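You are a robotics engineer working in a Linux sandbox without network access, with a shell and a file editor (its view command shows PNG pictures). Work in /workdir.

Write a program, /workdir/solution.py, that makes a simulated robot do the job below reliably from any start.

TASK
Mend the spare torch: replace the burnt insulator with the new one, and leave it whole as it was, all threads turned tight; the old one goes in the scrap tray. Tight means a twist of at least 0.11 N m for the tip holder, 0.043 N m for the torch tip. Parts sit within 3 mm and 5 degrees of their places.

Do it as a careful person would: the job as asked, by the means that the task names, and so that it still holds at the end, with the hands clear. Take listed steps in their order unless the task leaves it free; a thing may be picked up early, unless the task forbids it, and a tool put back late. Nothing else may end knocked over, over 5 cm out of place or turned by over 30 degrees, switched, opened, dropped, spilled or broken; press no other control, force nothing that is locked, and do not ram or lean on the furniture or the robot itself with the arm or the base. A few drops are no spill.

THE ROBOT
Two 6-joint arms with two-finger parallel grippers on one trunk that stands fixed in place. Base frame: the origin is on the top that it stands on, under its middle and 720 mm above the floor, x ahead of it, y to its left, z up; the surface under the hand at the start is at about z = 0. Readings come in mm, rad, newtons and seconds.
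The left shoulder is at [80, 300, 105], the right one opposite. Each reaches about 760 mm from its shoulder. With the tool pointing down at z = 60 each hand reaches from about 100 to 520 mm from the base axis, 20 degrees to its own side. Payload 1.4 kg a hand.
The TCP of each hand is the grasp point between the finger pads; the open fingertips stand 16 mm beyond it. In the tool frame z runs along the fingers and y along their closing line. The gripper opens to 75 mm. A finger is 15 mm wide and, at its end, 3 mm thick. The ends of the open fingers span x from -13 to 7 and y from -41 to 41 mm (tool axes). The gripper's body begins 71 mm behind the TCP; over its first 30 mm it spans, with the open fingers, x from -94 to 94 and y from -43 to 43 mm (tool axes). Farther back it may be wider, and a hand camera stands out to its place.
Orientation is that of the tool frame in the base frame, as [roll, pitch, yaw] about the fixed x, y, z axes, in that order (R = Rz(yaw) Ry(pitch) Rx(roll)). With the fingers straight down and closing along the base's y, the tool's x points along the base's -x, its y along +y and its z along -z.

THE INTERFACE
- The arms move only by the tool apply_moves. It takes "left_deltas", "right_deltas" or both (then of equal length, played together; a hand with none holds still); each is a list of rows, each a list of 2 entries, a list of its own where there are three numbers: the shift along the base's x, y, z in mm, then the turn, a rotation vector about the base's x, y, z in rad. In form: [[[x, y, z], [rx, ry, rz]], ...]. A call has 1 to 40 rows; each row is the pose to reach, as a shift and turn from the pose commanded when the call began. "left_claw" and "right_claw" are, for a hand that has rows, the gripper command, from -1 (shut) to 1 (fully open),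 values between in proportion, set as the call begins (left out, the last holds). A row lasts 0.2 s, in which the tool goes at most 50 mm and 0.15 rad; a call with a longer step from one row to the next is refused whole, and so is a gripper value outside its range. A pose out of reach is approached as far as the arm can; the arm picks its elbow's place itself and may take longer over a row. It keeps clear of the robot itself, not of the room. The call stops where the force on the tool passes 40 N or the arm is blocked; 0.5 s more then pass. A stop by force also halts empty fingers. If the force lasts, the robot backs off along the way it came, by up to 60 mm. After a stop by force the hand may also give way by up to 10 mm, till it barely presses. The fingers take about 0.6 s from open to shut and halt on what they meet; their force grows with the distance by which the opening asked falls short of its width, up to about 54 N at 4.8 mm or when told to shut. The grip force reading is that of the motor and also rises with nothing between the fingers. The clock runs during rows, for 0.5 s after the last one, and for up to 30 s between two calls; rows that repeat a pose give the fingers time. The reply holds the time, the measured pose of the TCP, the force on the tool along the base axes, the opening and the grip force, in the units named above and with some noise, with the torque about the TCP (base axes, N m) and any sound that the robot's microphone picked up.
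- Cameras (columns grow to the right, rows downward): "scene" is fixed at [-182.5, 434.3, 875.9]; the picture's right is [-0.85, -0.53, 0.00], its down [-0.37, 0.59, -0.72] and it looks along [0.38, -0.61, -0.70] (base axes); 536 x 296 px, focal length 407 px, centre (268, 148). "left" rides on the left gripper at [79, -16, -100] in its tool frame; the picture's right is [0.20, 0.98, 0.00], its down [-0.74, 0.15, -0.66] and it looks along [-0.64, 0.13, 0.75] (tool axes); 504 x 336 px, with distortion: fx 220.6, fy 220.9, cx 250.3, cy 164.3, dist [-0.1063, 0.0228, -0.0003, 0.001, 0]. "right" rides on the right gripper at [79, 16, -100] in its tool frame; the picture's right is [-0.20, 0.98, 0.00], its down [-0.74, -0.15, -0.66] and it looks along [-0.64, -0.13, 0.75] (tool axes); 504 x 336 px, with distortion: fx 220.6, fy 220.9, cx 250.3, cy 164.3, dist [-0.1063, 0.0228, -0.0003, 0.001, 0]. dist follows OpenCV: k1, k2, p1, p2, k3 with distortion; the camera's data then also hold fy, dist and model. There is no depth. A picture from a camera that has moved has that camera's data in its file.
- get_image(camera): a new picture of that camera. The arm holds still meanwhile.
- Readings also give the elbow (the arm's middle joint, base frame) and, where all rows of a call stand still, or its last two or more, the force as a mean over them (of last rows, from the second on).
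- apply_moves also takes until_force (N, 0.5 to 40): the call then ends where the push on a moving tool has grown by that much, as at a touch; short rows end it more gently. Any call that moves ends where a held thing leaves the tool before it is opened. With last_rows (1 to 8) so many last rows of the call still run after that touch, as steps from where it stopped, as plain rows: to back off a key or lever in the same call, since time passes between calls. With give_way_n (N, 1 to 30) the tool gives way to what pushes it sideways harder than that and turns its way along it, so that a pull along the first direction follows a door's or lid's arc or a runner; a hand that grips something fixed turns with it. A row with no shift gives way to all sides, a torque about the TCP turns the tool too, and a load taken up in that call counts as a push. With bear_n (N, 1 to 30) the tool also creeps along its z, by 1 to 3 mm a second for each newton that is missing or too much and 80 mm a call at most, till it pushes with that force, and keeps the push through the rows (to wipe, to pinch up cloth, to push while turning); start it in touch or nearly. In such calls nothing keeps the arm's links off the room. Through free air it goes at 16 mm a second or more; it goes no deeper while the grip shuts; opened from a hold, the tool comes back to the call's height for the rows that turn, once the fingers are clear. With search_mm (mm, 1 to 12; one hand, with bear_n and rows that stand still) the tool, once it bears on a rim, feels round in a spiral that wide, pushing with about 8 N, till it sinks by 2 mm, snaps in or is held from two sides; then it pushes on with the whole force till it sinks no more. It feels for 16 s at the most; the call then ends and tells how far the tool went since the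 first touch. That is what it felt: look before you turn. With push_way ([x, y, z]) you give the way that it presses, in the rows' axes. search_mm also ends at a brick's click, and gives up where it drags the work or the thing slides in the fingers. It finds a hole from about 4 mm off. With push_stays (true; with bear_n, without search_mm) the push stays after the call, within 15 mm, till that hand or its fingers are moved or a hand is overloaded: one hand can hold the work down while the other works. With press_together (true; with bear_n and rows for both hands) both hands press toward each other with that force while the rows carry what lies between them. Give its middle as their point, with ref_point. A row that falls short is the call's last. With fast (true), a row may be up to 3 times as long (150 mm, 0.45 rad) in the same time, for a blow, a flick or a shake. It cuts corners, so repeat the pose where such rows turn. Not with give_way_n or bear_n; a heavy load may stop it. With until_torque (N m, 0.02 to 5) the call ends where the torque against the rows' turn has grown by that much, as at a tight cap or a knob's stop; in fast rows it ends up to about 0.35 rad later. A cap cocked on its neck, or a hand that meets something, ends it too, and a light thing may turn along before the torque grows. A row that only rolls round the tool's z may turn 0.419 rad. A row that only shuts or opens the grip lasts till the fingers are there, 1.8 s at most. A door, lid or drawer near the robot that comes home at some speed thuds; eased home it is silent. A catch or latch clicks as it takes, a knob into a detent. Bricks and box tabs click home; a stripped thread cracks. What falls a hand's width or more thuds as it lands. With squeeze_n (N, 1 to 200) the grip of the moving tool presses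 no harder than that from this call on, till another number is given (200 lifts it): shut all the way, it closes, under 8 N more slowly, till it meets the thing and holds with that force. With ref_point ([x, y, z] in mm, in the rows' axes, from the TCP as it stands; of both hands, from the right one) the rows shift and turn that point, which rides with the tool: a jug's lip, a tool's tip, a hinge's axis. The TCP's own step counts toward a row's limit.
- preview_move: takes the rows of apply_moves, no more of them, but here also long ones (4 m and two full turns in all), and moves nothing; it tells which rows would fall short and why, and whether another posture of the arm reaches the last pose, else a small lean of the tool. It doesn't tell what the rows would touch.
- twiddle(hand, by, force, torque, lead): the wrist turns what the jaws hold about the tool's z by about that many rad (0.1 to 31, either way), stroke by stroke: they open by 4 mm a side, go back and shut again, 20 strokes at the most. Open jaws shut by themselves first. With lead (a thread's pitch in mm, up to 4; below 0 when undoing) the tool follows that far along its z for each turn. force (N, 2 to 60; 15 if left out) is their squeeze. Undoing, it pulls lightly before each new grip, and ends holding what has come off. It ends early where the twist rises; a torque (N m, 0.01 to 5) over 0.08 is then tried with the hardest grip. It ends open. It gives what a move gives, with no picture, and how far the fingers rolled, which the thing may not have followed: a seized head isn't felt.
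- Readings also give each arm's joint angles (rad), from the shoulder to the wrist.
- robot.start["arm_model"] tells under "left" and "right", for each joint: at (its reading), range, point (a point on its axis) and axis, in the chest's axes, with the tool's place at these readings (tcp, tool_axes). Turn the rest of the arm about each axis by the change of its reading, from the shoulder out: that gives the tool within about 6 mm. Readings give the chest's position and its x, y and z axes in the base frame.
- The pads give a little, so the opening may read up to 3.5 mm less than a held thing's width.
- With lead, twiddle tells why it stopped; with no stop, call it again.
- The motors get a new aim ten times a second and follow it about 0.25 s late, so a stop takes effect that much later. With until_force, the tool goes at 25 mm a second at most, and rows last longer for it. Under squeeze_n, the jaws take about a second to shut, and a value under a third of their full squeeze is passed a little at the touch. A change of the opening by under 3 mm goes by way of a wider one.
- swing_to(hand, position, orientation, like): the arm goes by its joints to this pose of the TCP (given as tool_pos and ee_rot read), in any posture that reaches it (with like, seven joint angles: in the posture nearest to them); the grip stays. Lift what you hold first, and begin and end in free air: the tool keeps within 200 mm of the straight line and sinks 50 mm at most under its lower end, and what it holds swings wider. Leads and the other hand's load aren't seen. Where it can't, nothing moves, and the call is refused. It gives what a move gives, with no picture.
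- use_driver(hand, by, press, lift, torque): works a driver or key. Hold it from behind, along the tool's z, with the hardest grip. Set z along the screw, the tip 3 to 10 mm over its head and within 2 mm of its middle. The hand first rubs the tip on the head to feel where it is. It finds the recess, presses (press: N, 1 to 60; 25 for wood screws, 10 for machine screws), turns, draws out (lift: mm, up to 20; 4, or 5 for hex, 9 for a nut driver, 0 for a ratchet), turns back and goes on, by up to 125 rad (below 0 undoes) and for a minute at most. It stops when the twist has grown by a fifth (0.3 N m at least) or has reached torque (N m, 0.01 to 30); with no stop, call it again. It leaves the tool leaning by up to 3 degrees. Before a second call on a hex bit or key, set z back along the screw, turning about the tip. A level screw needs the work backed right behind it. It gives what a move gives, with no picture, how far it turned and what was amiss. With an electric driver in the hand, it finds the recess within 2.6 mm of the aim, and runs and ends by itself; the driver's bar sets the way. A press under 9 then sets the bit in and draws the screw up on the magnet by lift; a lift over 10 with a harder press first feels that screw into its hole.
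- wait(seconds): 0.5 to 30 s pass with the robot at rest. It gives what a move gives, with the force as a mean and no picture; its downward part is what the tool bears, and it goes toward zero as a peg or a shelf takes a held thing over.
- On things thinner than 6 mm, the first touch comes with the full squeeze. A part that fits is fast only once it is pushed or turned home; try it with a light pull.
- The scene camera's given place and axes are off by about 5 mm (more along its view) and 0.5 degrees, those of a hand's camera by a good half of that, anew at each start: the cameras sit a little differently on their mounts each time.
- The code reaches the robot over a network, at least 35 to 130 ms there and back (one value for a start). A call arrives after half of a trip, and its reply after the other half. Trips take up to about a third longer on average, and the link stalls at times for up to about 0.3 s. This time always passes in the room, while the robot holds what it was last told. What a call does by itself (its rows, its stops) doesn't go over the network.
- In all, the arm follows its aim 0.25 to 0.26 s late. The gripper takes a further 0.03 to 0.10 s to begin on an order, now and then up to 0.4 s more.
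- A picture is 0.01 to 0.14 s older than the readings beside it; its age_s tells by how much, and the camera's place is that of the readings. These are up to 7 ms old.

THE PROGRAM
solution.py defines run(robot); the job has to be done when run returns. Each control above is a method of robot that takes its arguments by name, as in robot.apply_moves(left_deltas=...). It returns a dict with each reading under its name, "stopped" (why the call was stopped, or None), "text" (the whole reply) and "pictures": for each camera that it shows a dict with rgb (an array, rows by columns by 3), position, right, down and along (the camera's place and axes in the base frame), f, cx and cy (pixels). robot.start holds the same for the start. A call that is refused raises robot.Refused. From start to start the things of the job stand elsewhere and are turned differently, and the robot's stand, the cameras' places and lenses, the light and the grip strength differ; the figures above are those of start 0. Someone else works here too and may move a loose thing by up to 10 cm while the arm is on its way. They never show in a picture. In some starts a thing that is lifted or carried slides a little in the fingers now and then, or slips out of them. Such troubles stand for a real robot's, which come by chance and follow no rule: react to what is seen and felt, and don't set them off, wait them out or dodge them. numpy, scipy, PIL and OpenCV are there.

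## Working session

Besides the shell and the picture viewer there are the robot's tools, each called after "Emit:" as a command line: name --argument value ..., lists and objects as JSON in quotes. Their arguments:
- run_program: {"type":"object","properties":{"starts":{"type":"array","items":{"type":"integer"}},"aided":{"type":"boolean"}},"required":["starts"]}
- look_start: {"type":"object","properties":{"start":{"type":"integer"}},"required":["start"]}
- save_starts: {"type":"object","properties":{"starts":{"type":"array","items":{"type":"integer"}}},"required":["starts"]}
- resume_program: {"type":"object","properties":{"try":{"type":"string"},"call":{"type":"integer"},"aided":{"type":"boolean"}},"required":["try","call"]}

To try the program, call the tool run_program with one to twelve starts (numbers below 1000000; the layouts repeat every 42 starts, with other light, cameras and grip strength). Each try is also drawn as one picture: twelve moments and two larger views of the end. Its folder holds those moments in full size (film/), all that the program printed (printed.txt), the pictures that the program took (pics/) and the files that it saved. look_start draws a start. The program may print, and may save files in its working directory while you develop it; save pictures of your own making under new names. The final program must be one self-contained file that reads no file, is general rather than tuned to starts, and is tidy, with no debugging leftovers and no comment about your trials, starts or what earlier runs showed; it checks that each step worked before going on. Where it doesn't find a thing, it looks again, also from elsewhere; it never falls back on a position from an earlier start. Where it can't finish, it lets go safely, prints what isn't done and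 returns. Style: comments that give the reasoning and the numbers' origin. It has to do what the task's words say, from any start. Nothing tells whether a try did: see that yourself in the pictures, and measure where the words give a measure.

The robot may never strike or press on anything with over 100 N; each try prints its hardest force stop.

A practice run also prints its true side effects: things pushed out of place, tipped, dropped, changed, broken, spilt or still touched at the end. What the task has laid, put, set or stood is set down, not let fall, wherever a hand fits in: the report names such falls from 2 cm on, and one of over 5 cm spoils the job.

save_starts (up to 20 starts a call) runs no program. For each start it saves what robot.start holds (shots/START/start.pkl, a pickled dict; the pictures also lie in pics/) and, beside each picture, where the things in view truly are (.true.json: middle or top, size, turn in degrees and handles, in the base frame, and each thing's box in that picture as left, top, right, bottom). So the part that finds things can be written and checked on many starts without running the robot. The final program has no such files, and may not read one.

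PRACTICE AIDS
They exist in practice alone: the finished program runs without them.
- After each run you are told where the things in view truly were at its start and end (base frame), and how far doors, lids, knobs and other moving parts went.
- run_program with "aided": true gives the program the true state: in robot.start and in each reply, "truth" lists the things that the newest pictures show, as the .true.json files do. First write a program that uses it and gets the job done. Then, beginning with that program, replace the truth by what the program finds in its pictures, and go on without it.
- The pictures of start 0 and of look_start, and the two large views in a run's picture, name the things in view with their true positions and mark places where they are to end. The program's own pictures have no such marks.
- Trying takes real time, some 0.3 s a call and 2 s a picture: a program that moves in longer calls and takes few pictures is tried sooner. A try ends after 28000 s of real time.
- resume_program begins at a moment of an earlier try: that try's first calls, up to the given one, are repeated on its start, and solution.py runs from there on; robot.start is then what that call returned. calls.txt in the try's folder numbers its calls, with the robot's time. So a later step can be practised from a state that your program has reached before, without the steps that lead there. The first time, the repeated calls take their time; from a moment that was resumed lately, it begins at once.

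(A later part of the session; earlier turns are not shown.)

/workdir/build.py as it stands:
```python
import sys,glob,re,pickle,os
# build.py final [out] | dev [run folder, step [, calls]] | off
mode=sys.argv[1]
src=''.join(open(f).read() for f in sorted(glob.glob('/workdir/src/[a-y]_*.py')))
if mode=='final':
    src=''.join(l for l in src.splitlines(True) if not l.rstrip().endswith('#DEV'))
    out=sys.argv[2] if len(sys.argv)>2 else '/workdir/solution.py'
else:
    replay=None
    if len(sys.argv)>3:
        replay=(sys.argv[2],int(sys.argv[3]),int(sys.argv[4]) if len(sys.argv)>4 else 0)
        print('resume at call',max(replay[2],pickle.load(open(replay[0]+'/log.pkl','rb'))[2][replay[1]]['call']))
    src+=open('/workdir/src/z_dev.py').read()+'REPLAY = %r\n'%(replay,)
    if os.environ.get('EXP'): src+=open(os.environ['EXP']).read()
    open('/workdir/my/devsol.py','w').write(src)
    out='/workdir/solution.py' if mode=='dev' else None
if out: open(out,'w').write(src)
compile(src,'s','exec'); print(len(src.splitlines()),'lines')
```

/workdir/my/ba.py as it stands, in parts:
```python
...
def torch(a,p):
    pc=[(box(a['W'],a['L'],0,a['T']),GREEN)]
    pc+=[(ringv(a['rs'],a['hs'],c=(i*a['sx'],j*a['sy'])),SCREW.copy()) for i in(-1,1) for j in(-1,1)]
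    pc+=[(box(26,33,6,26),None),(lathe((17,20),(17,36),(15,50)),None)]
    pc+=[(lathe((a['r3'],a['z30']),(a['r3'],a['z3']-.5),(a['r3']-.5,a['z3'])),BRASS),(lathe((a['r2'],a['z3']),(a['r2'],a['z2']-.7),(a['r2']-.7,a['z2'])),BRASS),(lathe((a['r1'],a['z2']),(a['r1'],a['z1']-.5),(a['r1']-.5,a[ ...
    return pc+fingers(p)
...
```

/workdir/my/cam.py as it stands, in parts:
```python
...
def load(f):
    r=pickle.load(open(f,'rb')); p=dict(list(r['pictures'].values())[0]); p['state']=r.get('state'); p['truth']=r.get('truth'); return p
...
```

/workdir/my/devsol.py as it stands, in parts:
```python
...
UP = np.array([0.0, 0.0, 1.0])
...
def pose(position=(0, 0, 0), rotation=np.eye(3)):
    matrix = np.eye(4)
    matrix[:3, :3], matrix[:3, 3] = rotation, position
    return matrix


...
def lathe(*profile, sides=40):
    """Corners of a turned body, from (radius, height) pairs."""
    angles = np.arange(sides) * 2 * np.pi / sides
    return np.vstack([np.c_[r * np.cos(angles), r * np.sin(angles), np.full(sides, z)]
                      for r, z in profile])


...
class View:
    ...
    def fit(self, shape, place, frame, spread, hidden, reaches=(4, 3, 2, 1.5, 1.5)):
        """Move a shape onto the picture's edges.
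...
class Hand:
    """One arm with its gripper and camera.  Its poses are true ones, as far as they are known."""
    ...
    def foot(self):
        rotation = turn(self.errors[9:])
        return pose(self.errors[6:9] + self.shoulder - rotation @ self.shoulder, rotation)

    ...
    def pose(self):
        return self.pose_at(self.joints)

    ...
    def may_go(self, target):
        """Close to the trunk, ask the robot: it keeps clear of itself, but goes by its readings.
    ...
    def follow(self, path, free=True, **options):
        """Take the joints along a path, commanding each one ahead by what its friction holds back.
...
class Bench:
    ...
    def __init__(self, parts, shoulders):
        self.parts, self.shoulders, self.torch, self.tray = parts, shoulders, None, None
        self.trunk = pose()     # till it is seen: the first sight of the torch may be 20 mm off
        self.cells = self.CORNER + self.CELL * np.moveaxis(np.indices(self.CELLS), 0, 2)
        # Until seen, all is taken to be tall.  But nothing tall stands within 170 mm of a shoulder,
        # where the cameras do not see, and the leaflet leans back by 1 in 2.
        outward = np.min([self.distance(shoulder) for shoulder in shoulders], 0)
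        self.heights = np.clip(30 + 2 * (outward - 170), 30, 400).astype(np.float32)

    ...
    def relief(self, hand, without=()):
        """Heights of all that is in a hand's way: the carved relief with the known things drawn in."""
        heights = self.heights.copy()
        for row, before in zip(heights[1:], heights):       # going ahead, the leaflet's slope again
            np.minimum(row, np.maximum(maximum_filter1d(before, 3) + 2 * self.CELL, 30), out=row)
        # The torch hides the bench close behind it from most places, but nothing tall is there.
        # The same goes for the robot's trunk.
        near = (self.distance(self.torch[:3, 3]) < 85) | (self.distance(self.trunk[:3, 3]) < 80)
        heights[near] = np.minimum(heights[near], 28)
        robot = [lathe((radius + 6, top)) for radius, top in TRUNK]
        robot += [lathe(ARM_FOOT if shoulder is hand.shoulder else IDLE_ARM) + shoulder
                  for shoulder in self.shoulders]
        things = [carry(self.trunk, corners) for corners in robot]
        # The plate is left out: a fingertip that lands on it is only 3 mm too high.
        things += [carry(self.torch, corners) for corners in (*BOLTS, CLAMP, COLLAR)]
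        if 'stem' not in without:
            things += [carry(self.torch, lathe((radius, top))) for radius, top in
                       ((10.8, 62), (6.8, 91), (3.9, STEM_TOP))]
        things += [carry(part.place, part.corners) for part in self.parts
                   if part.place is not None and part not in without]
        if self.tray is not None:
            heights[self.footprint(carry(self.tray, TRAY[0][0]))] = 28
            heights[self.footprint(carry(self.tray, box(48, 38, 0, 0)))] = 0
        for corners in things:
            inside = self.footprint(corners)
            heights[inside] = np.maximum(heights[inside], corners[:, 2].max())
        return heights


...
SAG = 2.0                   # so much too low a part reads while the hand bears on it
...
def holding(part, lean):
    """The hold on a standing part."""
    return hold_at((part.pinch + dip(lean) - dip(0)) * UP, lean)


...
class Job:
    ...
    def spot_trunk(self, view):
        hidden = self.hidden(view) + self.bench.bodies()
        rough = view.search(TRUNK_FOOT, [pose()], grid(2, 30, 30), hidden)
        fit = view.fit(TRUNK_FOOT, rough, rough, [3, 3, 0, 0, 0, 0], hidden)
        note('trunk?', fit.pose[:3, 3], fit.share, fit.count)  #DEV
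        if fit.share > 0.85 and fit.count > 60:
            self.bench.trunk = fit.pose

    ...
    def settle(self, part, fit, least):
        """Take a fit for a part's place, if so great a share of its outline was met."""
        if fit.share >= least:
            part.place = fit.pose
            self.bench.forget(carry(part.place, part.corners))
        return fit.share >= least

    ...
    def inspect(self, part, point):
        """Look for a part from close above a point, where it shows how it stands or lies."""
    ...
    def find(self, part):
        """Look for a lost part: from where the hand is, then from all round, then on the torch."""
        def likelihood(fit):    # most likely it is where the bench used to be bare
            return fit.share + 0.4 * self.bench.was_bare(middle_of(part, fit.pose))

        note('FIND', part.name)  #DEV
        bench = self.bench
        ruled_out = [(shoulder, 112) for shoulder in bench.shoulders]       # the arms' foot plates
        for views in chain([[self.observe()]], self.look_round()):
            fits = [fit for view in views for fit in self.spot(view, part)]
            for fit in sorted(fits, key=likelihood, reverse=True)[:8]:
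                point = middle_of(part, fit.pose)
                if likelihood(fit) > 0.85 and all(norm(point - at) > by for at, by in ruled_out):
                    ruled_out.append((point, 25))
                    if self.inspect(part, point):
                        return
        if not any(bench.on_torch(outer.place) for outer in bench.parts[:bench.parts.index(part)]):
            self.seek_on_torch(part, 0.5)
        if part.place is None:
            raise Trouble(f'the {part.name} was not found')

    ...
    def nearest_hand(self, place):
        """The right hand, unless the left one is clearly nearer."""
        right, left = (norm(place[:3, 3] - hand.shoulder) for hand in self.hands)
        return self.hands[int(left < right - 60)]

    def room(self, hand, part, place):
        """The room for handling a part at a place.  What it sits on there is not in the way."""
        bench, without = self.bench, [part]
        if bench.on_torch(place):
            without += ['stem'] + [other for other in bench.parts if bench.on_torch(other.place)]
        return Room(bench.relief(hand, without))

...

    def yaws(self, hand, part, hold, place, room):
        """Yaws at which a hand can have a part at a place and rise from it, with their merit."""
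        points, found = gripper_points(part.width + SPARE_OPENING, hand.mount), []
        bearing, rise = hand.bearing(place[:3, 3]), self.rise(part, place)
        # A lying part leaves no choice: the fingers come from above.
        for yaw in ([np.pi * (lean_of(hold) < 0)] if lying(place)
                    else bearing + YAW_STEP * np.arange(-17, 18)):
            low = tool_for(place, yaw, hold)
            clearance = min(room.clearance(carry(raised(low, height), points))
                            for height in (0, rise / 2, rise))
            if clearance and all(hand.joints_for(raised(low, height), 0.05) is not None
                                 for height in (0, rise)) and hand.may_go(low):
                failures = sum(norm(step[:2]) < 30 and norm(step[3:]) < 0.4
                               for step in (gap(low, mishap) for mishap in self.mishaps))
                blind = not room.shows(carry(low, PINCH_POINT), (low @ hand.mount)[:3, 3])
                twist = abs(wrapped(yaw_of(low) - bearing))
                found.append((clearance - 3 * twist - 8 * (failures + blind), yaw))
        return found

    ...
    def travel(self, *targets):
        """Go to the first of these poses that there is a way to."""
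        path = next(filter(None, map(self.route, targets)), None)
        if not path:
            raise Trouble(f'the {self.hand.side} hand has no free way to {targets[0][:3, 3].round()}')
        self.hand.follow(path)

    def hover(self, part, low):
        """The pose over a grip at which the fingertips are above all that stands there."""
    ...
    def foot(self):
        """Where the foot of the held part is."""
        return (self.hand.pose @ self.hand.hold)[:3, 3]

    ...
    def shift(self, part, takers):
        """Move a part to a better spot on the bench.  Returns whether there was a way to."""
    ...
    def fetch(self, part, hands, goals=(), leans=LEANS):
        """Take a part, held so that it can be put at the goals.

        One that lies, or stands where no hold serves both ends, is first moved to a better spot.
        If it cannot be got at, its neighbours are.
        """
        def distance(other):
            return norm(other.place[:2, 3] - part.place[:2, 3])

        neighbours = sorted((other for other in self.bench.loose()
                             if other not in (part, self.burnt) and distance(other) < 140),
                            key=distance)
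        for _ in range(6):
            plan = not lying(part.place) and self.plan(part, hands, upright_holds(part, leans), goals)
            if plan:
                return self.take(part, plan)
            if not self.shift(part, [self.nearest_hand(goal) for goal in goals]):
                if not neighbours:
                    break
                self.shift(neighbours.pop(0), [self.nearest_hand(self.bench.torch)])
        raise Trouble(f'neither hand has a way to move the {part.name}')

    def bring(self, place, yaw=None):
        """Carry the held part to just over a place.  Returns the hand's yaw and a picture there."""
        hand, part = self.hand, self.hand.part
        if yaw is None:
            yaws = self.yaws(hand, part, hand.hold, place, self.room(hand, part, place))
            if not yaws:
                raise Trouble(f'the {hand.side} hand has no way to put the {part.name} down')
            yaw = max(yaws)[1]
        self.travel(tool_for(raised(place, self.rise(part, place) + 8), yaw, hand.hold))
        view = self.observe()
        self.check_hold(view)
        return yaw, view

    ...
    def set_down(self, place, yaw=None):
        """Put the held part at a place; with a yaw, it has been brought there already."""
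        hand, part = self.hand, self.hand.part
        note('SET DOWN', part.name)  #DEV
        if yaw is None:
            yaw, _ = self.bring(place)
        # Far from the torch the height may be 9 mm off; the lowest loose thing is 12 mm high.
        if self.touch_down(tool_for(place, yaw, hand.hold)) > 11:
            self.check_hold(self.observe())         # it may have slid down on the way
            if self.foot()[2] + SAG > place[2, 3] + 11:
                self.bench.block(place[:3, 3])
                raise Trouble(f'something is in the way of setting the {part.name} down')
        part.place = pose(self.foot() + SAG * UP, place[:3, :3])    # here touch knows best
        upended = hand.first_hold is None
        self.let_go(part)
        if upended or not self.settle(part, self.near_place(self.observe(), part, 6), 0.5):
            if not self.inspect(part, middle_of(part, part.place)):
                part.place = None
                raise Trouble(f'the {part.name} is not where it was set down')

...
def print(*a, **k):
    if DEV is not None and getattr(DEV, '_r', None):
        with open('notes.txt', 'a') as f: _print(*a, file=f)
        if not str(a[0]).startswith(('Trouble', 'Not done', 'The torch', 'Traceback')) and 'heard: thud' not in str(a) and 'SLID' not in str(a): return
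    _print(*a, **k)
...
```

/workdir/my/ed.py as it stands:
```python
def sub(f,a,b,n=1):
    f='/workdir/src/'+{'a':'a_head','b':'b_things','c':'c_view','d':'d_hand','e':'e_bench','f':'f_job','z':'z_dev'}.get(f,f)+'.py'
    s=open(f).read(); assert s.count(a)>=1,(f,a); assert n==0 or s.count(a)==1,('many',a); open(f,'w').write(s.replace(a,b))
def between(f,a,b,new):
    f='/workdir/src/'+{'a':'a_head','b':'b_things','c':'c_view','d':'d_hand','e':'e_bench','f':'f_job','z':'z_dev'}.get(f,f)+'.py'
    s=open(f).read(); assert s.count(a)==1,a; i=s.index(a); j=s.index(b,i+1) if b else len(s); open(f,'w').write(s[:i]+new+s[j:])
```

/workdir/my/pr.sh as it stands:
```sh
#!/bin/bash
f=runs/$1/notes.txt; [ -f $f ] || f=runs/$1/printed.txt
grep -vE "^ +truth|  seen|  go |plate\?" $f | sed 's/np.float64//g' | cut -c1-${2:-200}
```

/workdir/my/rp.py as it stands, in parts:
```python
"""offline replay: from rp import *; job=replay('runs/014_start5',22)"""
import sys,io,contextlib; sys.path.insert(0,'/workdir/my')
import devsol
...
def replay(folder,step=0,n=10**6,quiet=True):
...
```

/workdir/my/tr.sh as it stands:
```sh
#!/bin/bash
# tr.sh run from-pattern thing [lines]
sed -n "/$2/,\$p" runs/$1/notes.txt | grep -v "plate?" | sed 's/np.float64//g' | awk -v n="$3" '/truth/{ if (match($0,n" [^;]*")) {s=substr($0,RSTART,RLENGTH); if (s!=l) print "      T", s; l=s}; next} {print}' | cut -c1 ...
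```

```bash
cd /workdir && my/tr.sh 041_start181 "STEP 9" "torch nozzle" 200 | grep -vE "  seen|  go " | head -90; for r in 178 180 181; do grep -B3 -A0 SLID runs/041_start$r/notes.txt | grep -E "held" | cut -c1-170; done
```

```text
[ 268] STEP 9 fitting the nozzle cpu 20.35
[ 268] plan nozzle ('right', (15.0), 'lean', (0.0), 'swing', (0.0))
[ 268] TAKE nozzle
[ 269] travel [ 68.1  -99.5  119.49] clear 15 at 174.49 174.49 12
      T torch nozzle [287.0, -253.0, 44.0]
[ 271]   match nozzle  [ 67.79 -99.73  47.49] 0.66 154
[ 274]   match nozzle  [  68.17 -100.08   47.49] 0.71 195
[ 274]   off by [ 1.65  0.21  0.2   0.27  0.05 -0.2 ]
[ 276]   shut 27.80 41.70
      T torch nozzle [288.0, -253.0, 75.0]
[ 278]   held nozzle [-1.75  2.13 -0.28] 0.69 144 | slid [-2.06  2.66  0.03] 0.68 146 opening 27.80
[ 278] PUT ON nozzle
Trouble in fitting the nozzle: the right hand has no way to put the nozzle down.
[ 279] park nozzle [ 297. -243.] 13.83 False
[ 279] SET DOWN nozzle
[ 279] travel [ 68.51 -99.9   72.04] clear 9 at 136.61 136.61 7
      T torch nozzle [289.0, -255.0, 78.0] tilt 1
[ 281]   held nozzle [-1.76  2.15 -0.28] 0.86 144 | slid [-1.96  2.39 -0.18] 0.87 142 opening 27.80
[ 282]   lowered [-1.1  -0.26  1.75] [0.4, -0.8, 10.9] [-0.1, -0.14, 0.03]
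      T torch nozzle [287.0, -254.0, 44.0]
[ 286]   match nozzle  [ 68.43 -99.33  47.74] 0.64 154
[ 286] travel [ -19.97 -121.37  160.  ] clear 9 at 120.26 160.00 7
[ 301] trunk? [-30. -30.   0.] 0.00 0
[ 301] trunk? [13.79 16.53  0.  ] 0.89 54
[ 301] trunk? [13.68 17.1   0.  ] 0.86 42
[ 301] trunk? [13.98 18.16  0.  ] 0.94 109
[ 301] trunk? [13.11 17.77  0.  ] 0.99 126
[ 301]   match nozzle  [ 67.59 -99.97  47.74] 0.65 150
[ 301]   match burnt insulator  [-33.22 219.03  10.19] 0.81 32
[ 301]   match nozzle  [ 66.61 -99.08  47.74] 0.92 59
[ 301]   match burnt insulator  [-27.79 205.11  10.19] 0.00 0
[ 301]   match nozzle  [  68.37 -100.24   47.74] 0.83 102
[ 301]   match burnt insulator  [-33.84 217.89  10.19] 0.78 49
[ 301]   match nozzle  [  69.6  -100.63   47.74] 0.79 105
[ 301]   match burnt insulator  [-48.84 202.89  10.19] 0.00 0
[ 301]   match nozzle  [  68.63 -100.48   47.74] 0.71 103
[ 301]   match burnt insulator  [-48.84 202.89  10.19] 0.00 0
[ 301]   match nozzle  [  70.96 -102.83   47.74] 0.53 157
[ 301]   match burnt insulator  [-48.84 202.89  10.19] 0.00 0
[ 301] plan nozzle ('right', (13.8), 'lean', (0.0), 'swing', (-0.39))
[ 301] TAKE nozzle
[ 302] travel [  68.63 -100.48  119.74] clear 9 at 189.81 144.74 19
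[ 304]   match nozzle  [ 68.15 -99.33  47.74] 0.65 155
[ 307]   match nozzle  [  69.01 -100.21   47.74] 0.82 204
[ 307]   off by [ 0.82  0.65  0.01 -0.11  0.12  0.45]
[ 309]   shut 27.80 42.50
      T torch nozzle [290.0, -253.0, 77.0]
[ 311]   held nozzle [-2.41  2.17 -0.38] 0.71 153 | slid [-2.71  2.53 -0.22] 0.74 152 opening 27.80
[ 311] PUT ON nozzle
Trouble in fitting the nozzle: the right hand has no way to put the nozzle down.
[ 312] park nozzle [ 297. -243.] 13.44 False
[ 312] SET DOWN nozzle
[ 312] travel [  70.3  -101.29   72.39] clear 15 at 138.33 138.33 14
      T torch nozzle [289.0, -255.0, 79.0]
[ 314]   held nozzle [-2.38  2.06 -0.43] 0.70 152 | slid [-2.63  2.43 -0.22] 0.69 150 opening 27.80
[ 315]   lowered [-1.99  1.09  0.04] [1.6, -1.0, 7.6] [-0.13, 0.09, 0.02]
      T torch nozzle [286.0, -254.0, 44.0]
[ 319]   match nozzle  [  68.13 -100.79   46.03] 0.80 155
[ 319] travel [ -19.71 -122.41  160.  ] clear 9 at 118.67 160.00 8
[ 334] trunk? [-30. -30.   0.] 0.00 0
[ 334] trunk? [13.89 16.72  0.  ] 0.92 50
[ 334] trunk? [13.77 17.12  0.  ] 0.82 40
[ 334] trunk? [14.32 18.23  0.  ] 0.93 107
[ 334] trunk? [13.2  17.81  0.  ] 0.98 126
[ 334]   match nozzle  [  67.36 -100.33   46.03] 0.71 150
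[ 334]   match burnt insulator  [-32.87 218.07  10.19] 0.78 32
[ 334]   match nozzle  [ 66.8  -99.6   46.03] 0.90 61
[ 334]   match burnt insulator  [-26.34 213.39  10.19] 0.00 0
[ 334]   match nozzle  [  68.33 -100.27   46.03] 0.82 102
[ 334]   match burnt insulator  [-33.93 217.95  10.19] 0.74 50
[ 334]   match nozzle  [  68.3  -100.9    46.03] 0.70 105
[ 334]   match burnt insulator  [-48.93 202.95  10.19] 0.00 0
[ 334]   match nozzle  [  68.22 -100.42   46.03] 0.70 112
[ 334]   match burnt insulator  [-48.93 202.95  10.19] 0.00 0
[ 334]   match nozzle  [  69.35 -102.01   46.03] 0.53 159
[ 334]   match burnt insulator  [-48.93 202.95  10.19] 0.00 0
[ 334] plan nozzle ('right', (13.4), 'lean', (0.0), 'swing', (0.52))
[ 334] TAKE nozzle
[ 335] travel [  68.3  -100.9   118.03] clear 9 at 188.48 128.03 17
[ 337]   match nozzle  [  68.03 -100.73   46.03] 0.78 152
[ 340]   match nozzle  [  67.62 -100.98   46.03] 0.55 187
[ 340]   off by [ 0.85 -1.32  0.66  0.14 -0.21 -0.08]
[ 342]   shut 27.80 43.10
      T torch nozzle [286.0, -253.0, 75.0]
[ 344]   held nozzle [-0.96  1.21  0.18] 0.76 142 | slid [-1.06  1.36  0.27] 0.78 143 opening 27.80
[ 344] PUT ON nozzle
[ 344] travel [ -0.96  -0.91 182.84] clear 9 at 179.53 182.84 10
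      T torch nozzle [213.0, -154.0, 193.0] tilt 2
[ 346]   held nozzle [-0.86  1.22  0.26] 0.94 144 | slid [-0.97  1.43  0.37] 0.92 144 opening 27.80
      T torch nozzle [215.0, -154.0, 184.0]
[ 140]   held burnt insulator [-1.12 -0.35 -0.62] 0.47 79 | slid [-4.03  4.61 -1.21] 0.68 79 opening 19.60
[ 155]   held new insulator [ 1.05  0.66 -0.72] 0.83 86 | slid [ 0.99  0.37 -4.31] 0.98 88 opening 19.80
[ 182]   held gas diffuser [ 0.03  0.54 -0.88] 0.58 89 | slid [-0.34  0.55 -4.31] 0.77 91 opening 19.60
[ 307]   held nozzle [-1.65  0.82 -0.41] 0.53 135 | slid [-2.4   1.97 -1.31] 0.90 141 opening 28.30
[ 300]   held nozzle [0.36 0.74 0.54] 0.47 154 | slid [-0.78  2.57  0.13] 0.78 177 opening 27.70
[ 129]   held burnt insulator [-0.51 -0.45 -0.76] 0.48 88 | slid [-2.1   3.53  2.77] 0.69 87 opening 19.80
```

```bash
cd /workdir && cat > my/e3.py <<'EOF'
import sys; sys.path.insert(0,'/workdir/my')
from ed import *
sub('f','''        if fit.share > 0.85 and fit.count > 60:
            self.bench.trunk''','''        if fit.share > 0.65 and fit.count > 60:
            self.bench.trunk''')
sub('e','''        self.cells = self.CORNER''','''        self.berth = 6          # given to the trunk, on top of a room's margins
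        self.cells = self.CORNER''')
sub('e','lathe((radius + 6, top))','lathe((radius + self.berth, top))')
sub('f','''                    if self.inspect(part, point):
                        return
''','''                    if fit.count > 100 and self.settle(part, fit, 0.85) or self.inspect(part, point):
                        return
''')
sub('f','''    def yaws(self, hand, part, hold, place, room):
        """Yaws at which a hand can have a part at a place and rise from it, with their merit."""
''','''    def yaws(self, hand, part, hold, place, room, leeway=0):
        """Yaws at which a hand can have a part at a place and rise from it, with their merit.

        For the last mm of the rise, as many as leeway, the hand may lean to reach.
        """
''')
sub('f','for height in (0, rise)) and hand.may_go(low):','for height in (0, rise - leeway)) and hand.may_go(low):')
sub('f','''hand.hold, place, self.room(hand, part, place))
            if not yaws:''','''hand.hold, place, self.room(hand, part, place), leeway=7)
            if not yaws:''')
sub('f','''        If it cannot be got at, its neighbours are.
''','''        If it cannot be got at, its neighbours are, and at last the hand may all but graze the trunk.
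''')
sub('f','''        for _ in range(6):
            plan = not lying''','''        for _ in range(8):
            plan = not lying''')
sub('f','''            if not self.shift(part, [self.nearest_hand(goal) for goal in goals]):
                if not neighbours:
                    break
                self.shift(neighbours.pop(0), [self.nearest_hand(self.bench.torch)])
''','''            if self.shift(part, [self.nearest_hand(goal) for goal in goals]):
                continue
            if neighbours:
                self.shift(neighbours.pop(0), [self.nearest_hand(self.bench.torch)])
            else:
                self.bench.berth = max(self.bench.berth - 3, -6)
''')
EOF
python my/e3.py && python build.py off && cat > my/t1.py <<'EOF'
import sys; sys.path.insert(0,'my')
from rp import *
job=replay('runs/041_start173',5,139)
b=job.bench; b.trunk=pose([-8,-10.4,0]); job.new.place=pose(b.torch[:3,3]+[-188,-9.5,0])
import devsol; devsol.note=lambda *a:None
Hand.may_go=lambda s,t:True
print(b.torch[:3,3], norm(job.new.place[:2,3]-b.trunk[:2,3]))
for b.berth in (6,3,0,-3,-6):
    h=job.hands[0]; room=job.room(h,job.new,job.new.place)
    print(b.berth,[(round(l,1),[(round(y,2),round(m)) for m,y in job.yaws(h,job.new,holding(job.new,l),job.new.place,room)]) for l in (-.5,-.3,0,.4,.5,.6,.7)])
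EOF
python my/t1.py 2>&1 | sed 's/np.float64//g'
```

```text
1990 lines
[209.27 -56.87   0.  ] 63.16128622531206
6 [(-0.5, []), (-0.3, []), (0, []), (0.4, []), (0.5, []), (0.6, []), (0.7, [])]
3 [(-0.5, []), (-0.3, []), (0, []), (0.4, []), (0.5, []), (0.6, []), (0.7, [])]
0 [(-0.5, []), (-0.3, []), (0, []), (0.4, []), (0.5, []), (0.6, []), (0.7, [])]
-3 [(-0.5, []), (-0.3, []), (0, []), (0.4, []), (0.5, []), (0.6, []), (0.7, [((2.13), 2)])]
-6 [(-0.5, []), (-0.3, []), (0, []), (0.4, []), (0.5, []), (0.6, []), (0.7, [((2.13), 2)])]
```

```bash
cd /workdir && cat > my/e4.py <<'EOF'
import sys; sys.path.insert(0,'/workdir/my')
from ed import *
sub('e','''        self.berth = 6          # given to the trunk, on top of a room's margins
''','''        self.grazing = False    # whether the hand may come right up to the trunk
''')
sub('e','lathe((radius + self.berth, top))','lathe((radius + (-3 if self.grazing else 6), top))')
sub('f','''        for _ in range(8):
            plan = not lying''','''        for _ in range(7):
            plan = not lying''')
sub('f','''                self.shift(neighbours.pop(0), [self.nearest_hand(self.bench.torch)])
            else:
                self.bench.berth = max(self.bench.berth - 3, -6)
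''','''                self.shift(neighbours.pop(0), [self.nearest_hand(self.bench.torch)])
            elif self.bench.grazing:
                break
            else:
                self.bench.grazing = True
''')
sub('f','''        self.hand.follow(path)

    def hover''','''        self.hand.follow(path)

    def hover''')
sub('f','''        part.place = pose(self.foot() + SAG * UP, place[:3, :3])    # here touch knows best
''','''        part.place = pose(self.foot() + SAG * UP, place[:3, :3])    # here touch knows best
        self.bench.grazing = False
''')
EOF
python my/e4.py && python build.py dev runs/041_start173 5 139
```

```text
resume at call 139
1993 lines
```

Emit:
resume_program --try "041_start173" --call 139 --aided true

```text
start 173: the program ran to its end; ended at 482 s after 105 calls; force stops 0; side effects: none; picture: runs/043_start173/film.png
truly, at the start (base frame, mm): torch nozzle middle [215.0, -55.0, 94.0], turned -90.0 degrees; scrap tray top [195.0, 105.0, 4.0], turned -56.0 degrees; scrap tray middle [195.0, 105.0, 14.0], turned -56.0 degrees; leaflet middle [483.0, 3.0, 133.0], turned -75.0 degrees
truly, at the end (base frame, mm): gas diffuser middle [306.0, -34.0, 9.0], turned -39.0 degrees; tip holder middle [311.0, -256.0, 11.0], turned -48.0 degrees; torch tip middle [311.0, -256.0, 31.0], turned -48.0 degrees; torch nozzle middle [307.0, -136.0, 44.0], turned -114.0 degrees; burnt insulator middle [196.0, 109.0, 10.0], turned -97.0 degrees; scrap tray top [195.0, 105.0, 4.0], turned -56.0 degrees; scrap tray middle [195.0, 105.0, 14.0], turned -56.0 degrees
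Trouble in fitting the new insulator: the new insulator is not where it was.
Trouble in fitting the new insulator: neither hand has a way to move the new insulator.
Trouble in fitting the new insulator: neither hand has a way to move the new insulator.
Trouble in fitting the new insulator: neither hand has a way to move the new insulator.
Trouble in fitting the new insulator: neither hand has a way to move the new insulator.
Trouble in fitting the new insulator: neither hand has a way to move the new insulator.
Trouble in fitting the new insulator: neither hand has a way to move the new insulator.
Not done: fitting the new insulator, fitting the gas diffuser, screwing the tip holder tight, making sure that the tip is tight, fitting the nozzle, clearing the hands
```

```bash
cd /workdir; my/pr.sh 043_start173 150 | grep -vE "match (nozzle|tip|gas|burnt)" | head -40; python - <<'EOF'
import pickle,numpy as np
s,log,st=pickle.load(open('/workdir/runs/043_start173/log.pkl','rb'))
n=0
for i,(name,k,r) in enumerate(log):
    if name=='preview_move' and i>139:
        print(i,r['text'][:300]); n+=1
        if n>4: break
EOF
```

```text
[ 139] STEP 5 fitting the new insulator cpu 0.88
[ 139] plan new insulator ('right', (9.0), 'lean', (0.0), 'swing', (0.0))
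[ 139] TAKE new insulator
[ 140] travel [-89.6   4.7  58. ] clear 15 at 127.07 127.07 11
[ 142]   match new insulator  [-89.6  15.2   6. ] 0.00 99
Trouble in fitting the new insulator: the new insulator is not where it was.
[ 145] FIND new insulator
[ 146]   match new insulator  [-188.28   -9.36    6.  ] 0.88 118
[ 146]   match new insulator lying [-187.36  -10.2    10.5 ] 0.41 109
[ 146] plan new insulator None
[ 146] plan new insulator None
[ 146] plan new insulator None
[ 147] plan new insulator None
Trouble in fitting the new insulator: neither hand has a way to move the new insulator.
[ 149] travel [ -94.92 -103.43  160.  ] clear 15 at 120.59 160.00 8
[ 164] trunk? [-30. -30.   0.] 0.00 0
[ 164] trunk? [ 24. -26.   0.] 0.00 53
[ 164] trunk? [ -7.27 -10.12   0.  ] 0.73 59
[ 164] trunk? [ -8.01 -10.29   0.  ] 0.85 125
[ 164]   match new insulator  [-187.04   -8.85    6.  ] 0.67 72
[ 164]   match new insulator  [-186.54   -8.83    6.  ] 0.60 77
[ 164]   match new insulator  [-203.28  -24.36    6.  ] 0.00 0
[ 164]   match new insulator  [-174.09  -23.07    6.  ] 0.07 46
[ 164]   match new insulator  [-203.28  -24.36    6.  ] 0.00 0
[ 164]   match new insulator  [-203.28  -24.36    6.  ] 0.00 0
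[ 164] plan new insulator None
[ 165] plan new insulator None
Trouble in fitting the new insulator: neither hand has a way to move the new insulator.
[ 167] travel [ -88.36 -106.16  160.  ] clear 15 at 190.34 160.00 4
[ 182] trunk? [-30. -30.   0.] 0.00 0
[ 182] trunk? [ 26. -28.   0.] 0.00 54
[ 182] trunk? [ -7.28 -10.19   0.  ] 0.93 60
[ 182] trunk? [ -8.1 -10.2   0. ] 0.80 127
[ 182]   match new insulator  [-187.12   -8.86    6.  ] 0.69 72
[ 182]   match new insulator  [-186.59   -9.      6.  ] 0.60 77
[ 182]   match new insulator  [-203.28  -24.36    6.  ] 0.00 0
[ 182]   match new insulator  [-174.39   -9.08    6.  ] 0.05 42
[ 182]   match new insulator  [-203.28  -24.36    6.  ] 0.00 0
[ 182]   match new insulator  [-203.28  -24.36    6.  ] 0.00 0
[ 182] plan new insulator None
146 right hand would fall short: row 11 (row 11: the arm would meet the robot's body; short by 62.0 mm and 0.262 rad; no clear posture reaches the last pose from here; it does with the tool turned by [0.227, 0.14, 0.0] rad about the base axes)
164 right hand would fall short: row 11 (row 11: the arm would meet the robot's body; short by 61.0 mm and 0.244 rad; no clear posture reaches the last pose from here; it does with the tool turned by [0.07, 0.209, 0.122] rad about the base axes)
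182 right hand would fall short: row 11 (row 11: the arm would meet the robot's body; short by 62.0 mm and 0.262 rad; no clear posture reaches the last pose from here; it does with the tool turned by [0.07, 0.209, 0.122] rad about the base axes)
200 right hand would fall short: row 11 (row 11: the arm would meet the robot's body; short by 62.0 mm and 0.262 rad; no clear posture reaches the last pose from here; it does with the tool turned by [0.07, 0.209, 0.122] rad about the base axes)
218 right hand would fall short: row 11 (row 11: the arm would meet the robot's body; short by 61.0 mm and 0.244 rad; no clear posture reaches the last pose from here; it does with the tool turned by [-0.105, 0.175, 0.175] rad about the base axes)
```

```bash
cd /workdir && python build.py dev
```

```text
1993 lines
```

Emit:
run_program --starts '[187,188,191,193,194,196,198,201,204,206,207,183]'

```text
start 187: the program ran to its end; ended at 707 s after 338 calls; force stops 0; side effects: none; picture: runs/044_start187/film.png
truly, at the start (base frame, mm): new insulator middle [267.0, 142.0, 6.0], turned 173.0 degrees; torch nozzle middle [215.0, -55.0, 94.0], turned -90.0 degrees; scrap tray top [127.0, 28.0, 4.0], turned 92.0 degrees; leaflet middle [558.0, -155.0, 133.0], turned -91.0 degrees; scrap tray middle [127.0, 28.0, 14.0], turned 92.0 degrees
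truly, at the end (base frame, mm): torch nozzle middle [215.0, -55.0, 94.0], turned -90.0 degrees; burnt insulator middle [128.0, 32.0, 10.0], turned -62.0 degrees; scrap tray top [127.0, 28.0, 4.0], turned 92.0 degrees; scrap tray middle [127.0, 28.0, 14.0], turned 92.0 degrees; leaflet middle [558.0, -155.0, 133.0], turned -91.0 degrees
[ 170]   SLID
The torch is mended.

start 188: the program ran to its end; ended at 933 s after 453 calls; force stops 0; side effects: none; picture: runs/044_start188/film.png
truly, at the start (base frame, mm): new insulator middle [248.0, -30.0, 6.0], turned 74.0 degrees; torch nozzle middle [165.0, -105.0, 94.0], turned -90.0 degrees; scrap tray top [220.0, 135.0, 4.0], turned -90.0 degrees; scrap tray middle [220.0, 135.0, 14.0], turned -90.0 degrees; leaflet middle [540.0, -27.0, 133.0], turned -94.0 degrees
truly, at the end (base frame, mm): burnt insulator middle [225.0, 143.0, 10.0], turned -143.0 degrees; scrap tray top [220.0, 135.0, 4.0], turned -90.0 degrees; scrap tray middle [220.0, 135.0, 14.0], turned -90.0 degrees
[  34]   SLID
[  95] ['heard: thud']
[  95]   STOPPED ['heard: thud', 'stopped in row 8 (right hand): the held thing left the tool; the commanded pose is now the measured one']
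Trouble in taking the tip holder off: the right hand was stopped (stopped in row 8 (right hand): the held thing left the tool; the commanded pose is now the measured one).
Trouble in fitting the new insulator: the new insulator is not where it was.
Trouble in screwing the tip holder tight: neither hand has a way to move the tip holder.
Trouble in screwing the tip holder tight: neither hand has a way to move the tip holder.
Trouble in screwing the tip holder tight: neither hand has a way to move the tip holder.
Trouble in screwing the tip holder tight: the tip holder is not where it was.
Trouble in screwing the tip holder tight: neither hand has a way to move the tip holder.
Trouble in screwing the tip holder tight: neither hand has a way to move the tip holder.
Trouble in screwing the tip holder tight: neither hand has a way to move the tip holder.
Not done: screwing the tip holder tight, making sure that the tip is tight, fitting the nozzle, clearing the hands

start 191: the program ran to its end; ended at 667 s after 324 calls; force stops 0; side effects: none; picture: runs/044_start191/film.png
truly, at the start (base frame, mm): torch nozzle middle [215.0, -105.0, 94.0], turned -90.0 degrees; scrap tray top [230.0, 120.0, 4.0], turned -77.0 degrees; scrap tray middle [230.0, 120.0, 14.0], turned -77.0 degrees; leaflet middle [575.0, -48.0, 133.0], turned -82.0 degrees
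truly, at the end (base frame, mm): torch tip middle [215.0, -105.0, 123.0], turned -110.0 degrees; torch nozzle middle [215.0, -105.0, 94.0], turned -90.0 degrees; burnt insulator middle [233.0, 124.0, 10.0], turned -110.0 degrees; scrap tray top [230.0, 120.0, 4.0], turned -77.0 degrees; scrap tray middle [230.0, 120.0, 14.0], turned -77.0 degrees; leaflet middle [575.0, -48.0, 133.0], turned -82.0 degrees
The torch is mended.

start 193: the program ran to its end; ended at 644 s after 318 calls; force stops 0; side effects: none; picture: runs/044_start193/film.png
truly, at the start (base frame, mm): new insulator middle [128.0, -109.0, 6.0], turned 46.0 degrees; torch nozzle middle [215.0, -155.0, 94.0], turned -90.0 degrees; scrap tray top [156.0, 62.0, 4.0], turned 97.0 degrees; leaflet middle [475.0, -76.0, 133.0], turned -71.0 degrees; scrap tray middle [156.0, 62.0, 14.0], turned 97.0 degrees
truly, at the end (base frame, mm): torch tip middle [215.0, -155.0, 123.0], turned -118.0 degrees; torch nozzle middle [215.0, -155.0, 94.0], turned -105.0 degrees; burnt insulator middle [158.0, 67.0, 10.0], turned -41.0 degrees; scrap tray top [156.0, 62.0, 4.0], turned 97.0 degrees; scrap tray middle [156.0, 62.0, 14.0], turned 97.0 degrees; leaflet middle [475.0, -76.0, 133.0], turned -71.0 degrees
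The torch is mended.

start 194: the program ran to its end; ended at 654 s after 320 calls; force stops 0; side effects: none; picture: runs/044_start194/film.png
truly, at the start (base frame, mm): new insulator middle [202.0, -84.0, 6.0], turned 120.0 degrees; torch nozzle middle [215.0, -155.0, 94.0], turned -90.0 degrees; scrap tray top [237.0, 16.0, 4.0], turned -13.0 degrees; leaflet middle [541.0, -36.0, 133.0], turned -105.0 degrees; scrap tray middle [237.0, 16.0, 14.0], turned -13.0 degrees
truly, at the end (base frame, mm): torch tip middle [215.0, -155.0, 123.0], turned -27.0 degrees; torch nozzle middle [214.0, -155.0, 94.0], turned -90.0 degrees; burnt insulator middle [240.0, 18.0, 10.0], turned -58.0 degrees; scrap tray top [237.0, 16.0, 4.0], turned -13.0 degrees; scrap tray middle [237.0, 16.0, 14.0], turned -13.0 degrees; leaflet middle [541.0, -36.0, 133.0], turned -105.0 degrees
[ 153]   SLID
The torch is mended.

start 196: the program ran to its end; ended at 643 s after 308 calls; force stops 0; side effects: none; picture: runs/044_start196/film.png
truly, at the start (base frame, mm): new insulator middle [254.0, -23.0, 6.0], turned 157.0 degrees; torch nozzle middle [215.0, -155.0, 94.0], turned -90.0 degrees; scrap tray top [160.0, 61.0, 4.0], turned -96.0 degrees; leaflet middle [534.0, -145.0, 133.0], turned -99.0 degrees; scrap tray middle [160.0, 61.0, 14.0], turned -96.0 degrees
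truly, at the end (base frame, mm): torch tip middle [215.0, -155.0, 123.0], turned -24.0 degrees; torch nozzle middle [215.0, -155.0, 94.0], turned -91.0 degrees; burnt insulator middle [164.0, 66.0, 10.0], turned -60.0 degrees; scrap tray top [160.0, 61.0, 4.0], turned -96.0 degrees; scrap tray middle [160.0, 61.0, 14.0], turned -96.0 degrees; leaflet middle [534.0, -145.0, 133.0], turned -99.0 degrees
[ 151]   SLID
The torch is mended.

start 198: the program ran to its end; ended at 695 s after 328 calls; force stops 0; side effects: none; picture: runs/044_start198/film.png
truly, at the start (base frame, mm): new insulator middle [103.0, 26.0, 6.0], turned 78.0 degrees; torch nozzle middle [215.0, -105.0, 94.0], turned -90.0 degrees; scrap tray top [254.0, 94.0, 4.0], turned 111.0 degrees; leaflet middle [455.0, -106.0, 133.0], turned -96.0 degrees; scrap tray middle [254.0, 94.0, 14.0], turned 111.0 degrees
truly, at the end (base frame, mm): torch tip middle [215.0, -105.0, 123.0], turned -15.0 degrees; torch nozzle middle [215.0, -105.0, 94.0], turned -90.0 degrees; leaflet middle [455.0, -106.0, 133.0], turned -96.0 degrees; scrap tray middle [254.0, 94.0, 14.0], turned 111.0 degrees
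[ 158]   SLID
The torch is mended.

start 201: the program ran to its end; ended at 680 s after 335 calls; force stops 0; side effects: none; picture: runs/044_start201/film.png
truly, at the start (base frame, mm): new insulator middle [103.0, -60.0, 6.0], turned 16.0 degrees; torch nozzle middle [215.0, -105.0, 94.0], turned -90.0 degrees; scrap tray top [233.0, 35.0, 4.0], turned -144.0 degrees; leaflet middle [523.0, -62.0, 133.0], turned -81.0 degrees; scrap tray middle [233.0, 35.0, 14.0], turned -144.0 degrees
truly, at the end (base frame, mm): torch tip middle [215.0, -105.0, 123.0], turned -16.0 degrees; torch nozzle middle [215.0, -105.0, 94.0], turned -96.0 degrees; burnt insulator middle [241.0, 40.0, 10.0], turned -18.0 degrees; scrap tray top [233.0, 35.0, 4.0], turned -144.0 degrees; scrap tray middle [233.0, 35.0, 14.0], turned -144.0 degrees; leaflet middle [523.0, -62.0, 133.0], turned -81.0 degrees
The torch is mended.

start 204: the program ran to its end; ended at 627 s after 302 calls; force stops 0; side effects: none; picture: runs/044_start204/film.png
truly, at the start (base frame, mm): torch nozzle middle [215.0, -105.0, 94.0], turned -90.0 degrees; scrap tray top [199.0, 57.0, 4.0], turned 158.0 degrees; leaflet middle [510.0, -123.0, 133.0], turned -71.0 degrees; scrap tray middle [199.0, 57.0, 14.0], turned 158.0 degrees
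truly, at the end (base frame, mm): torch tip middle [215.0, -105.0, 123.0], turned -22.0 degrees; torch nozzle middle [215.0, -105.0, 94.0], turned -89.0 degrees; burnt insulator middle [203.0, 60.0, 10.0], turned -72.0 degrees; scrap tray top [199.0, 57.0, 4.0], turned 158.0 degrees; scrap tray middle [199.0, 57.0, 14.0], turned 158.0 degrees; leaflet middle [510.0, -123.0, 133.0], turned -71.0 degrees
[ 195]   SLID
[ 284]   SLID
The torch is mended.

start 206: the program ran to its end; ended at 625 s after 315 calls; force stops 0; side effects: none; picture: runs/044_start206/film.png
truly, at the start (base frame, mm): new insulator middle [223.0, -1.0, 6.0], turned -157.0 degrees; torch nozzle middle [215.0, -105.0, 94.0], turned -90.0 degrees; scrap tray top [168.0, 110.0, 4.0], turned 21.0 degrees; leaflet middle [527.0, -231.0, 133.0], turned -94.0 degrees; scrap tray middle [168.0, 110.0, 14.0], turned 21.0 degrees
truly, at the end (base frame, mm): torch tip middle [215.0, -105.0, 123.0], turned -106.0 degrees; torch nozzle middle [215.0, -105.0, 94.0], turned -88.0 degrees; burnt insulator middle [170.0, 110.0, 10.0], turned -51.0 degrees; scrap tray top [168.0, 110.0, 4.0], turned 21.0 degrees; scrap tray middle [168.0, 110.0, 14.0], turned 21.0 degrees; leaflet middle [527.0, -231.0, 133.0], turned -94.0 degrees
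The torch is mended.

start 207: the program ran to its end; ended at 650 s after 314 calls; force stops 0; side effects: none; picture: runs/044_start207/film.png
truly, at the start (base frame, mm): new insulator middle [56.0, -106.0, 6.0], turned 167.0 degrees; torch nozzle middle [165.0, -105.0, 94.0], turned -90.0 degrees; scrap tray top [256.0, -19.0, 4.0], turned 127.0 degrees; leaflet middle [479.0, 16.0, 133.0], turned -85.0 degrees; scrap tray middle [256.0, -19.0, 14.0], turned 127.0 degrees
truly, at the end (base frame, mm): torch tip middle [165.0, -105.0, 123.0], turned -11.0 degrees; torch nozzle middle [165.0, -105.0, 94.0], turned -90.0 degrees; burnt insulator middle [256.0, -17.0, 10.0], turned -119.0 degrees; scrap tray top [256.0, -19.0, 4.0], turned 127.0 degrees; scrap tray middle [256.0, -19.0, 14.0], turned 127.0 degrees; leaflet middle [479.0, 16.0, 133.0], turned -85.0 degrees
Trouble in fitting the gas diffuser: the gas diffuser is not where it was.
The torch is mended.

start 183: the program ran to its end; ended at 688 s after 320 calls; force stops 0; side effects: none; picture: runs/044_start183/film.png
truly, at the start (base frame, mm): new insulator middle [189.0, -183.0, 6.0], turned 88.0 degrees; torch nozzle middle [165.0, -105.0, 94.0], turned -90.0 degrees; scrap tray top [168.0, 105.0, 4.0], turned 178.0 degrees; leaflet middle [526.0, -167.0, 133.0], turned -89.0 degrees; scrap tray middle [168.0, 105.0, 14.0], turned 178.0 degrees
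truly, at the end (base frame, mm): torch tip middle [165.0, -105.0, 123.0], turned 21.0 degrees; torch nozzle middle [165.0, -105.0, 94.0], turned -91.0 degrees; burnt insulator middle [172.0, 107.0, 10.0], turned -76.0 degrees; scrap tray top [168.0, 105.0, 4.0], turned 178.0 degrees; scrap tray middle [168.0, 105.0, 14.0], turned 178.0 degrees; leaflet middle [526.0, -167.0, 133.0], turned -89.0 degrees
The torch is mended.
```

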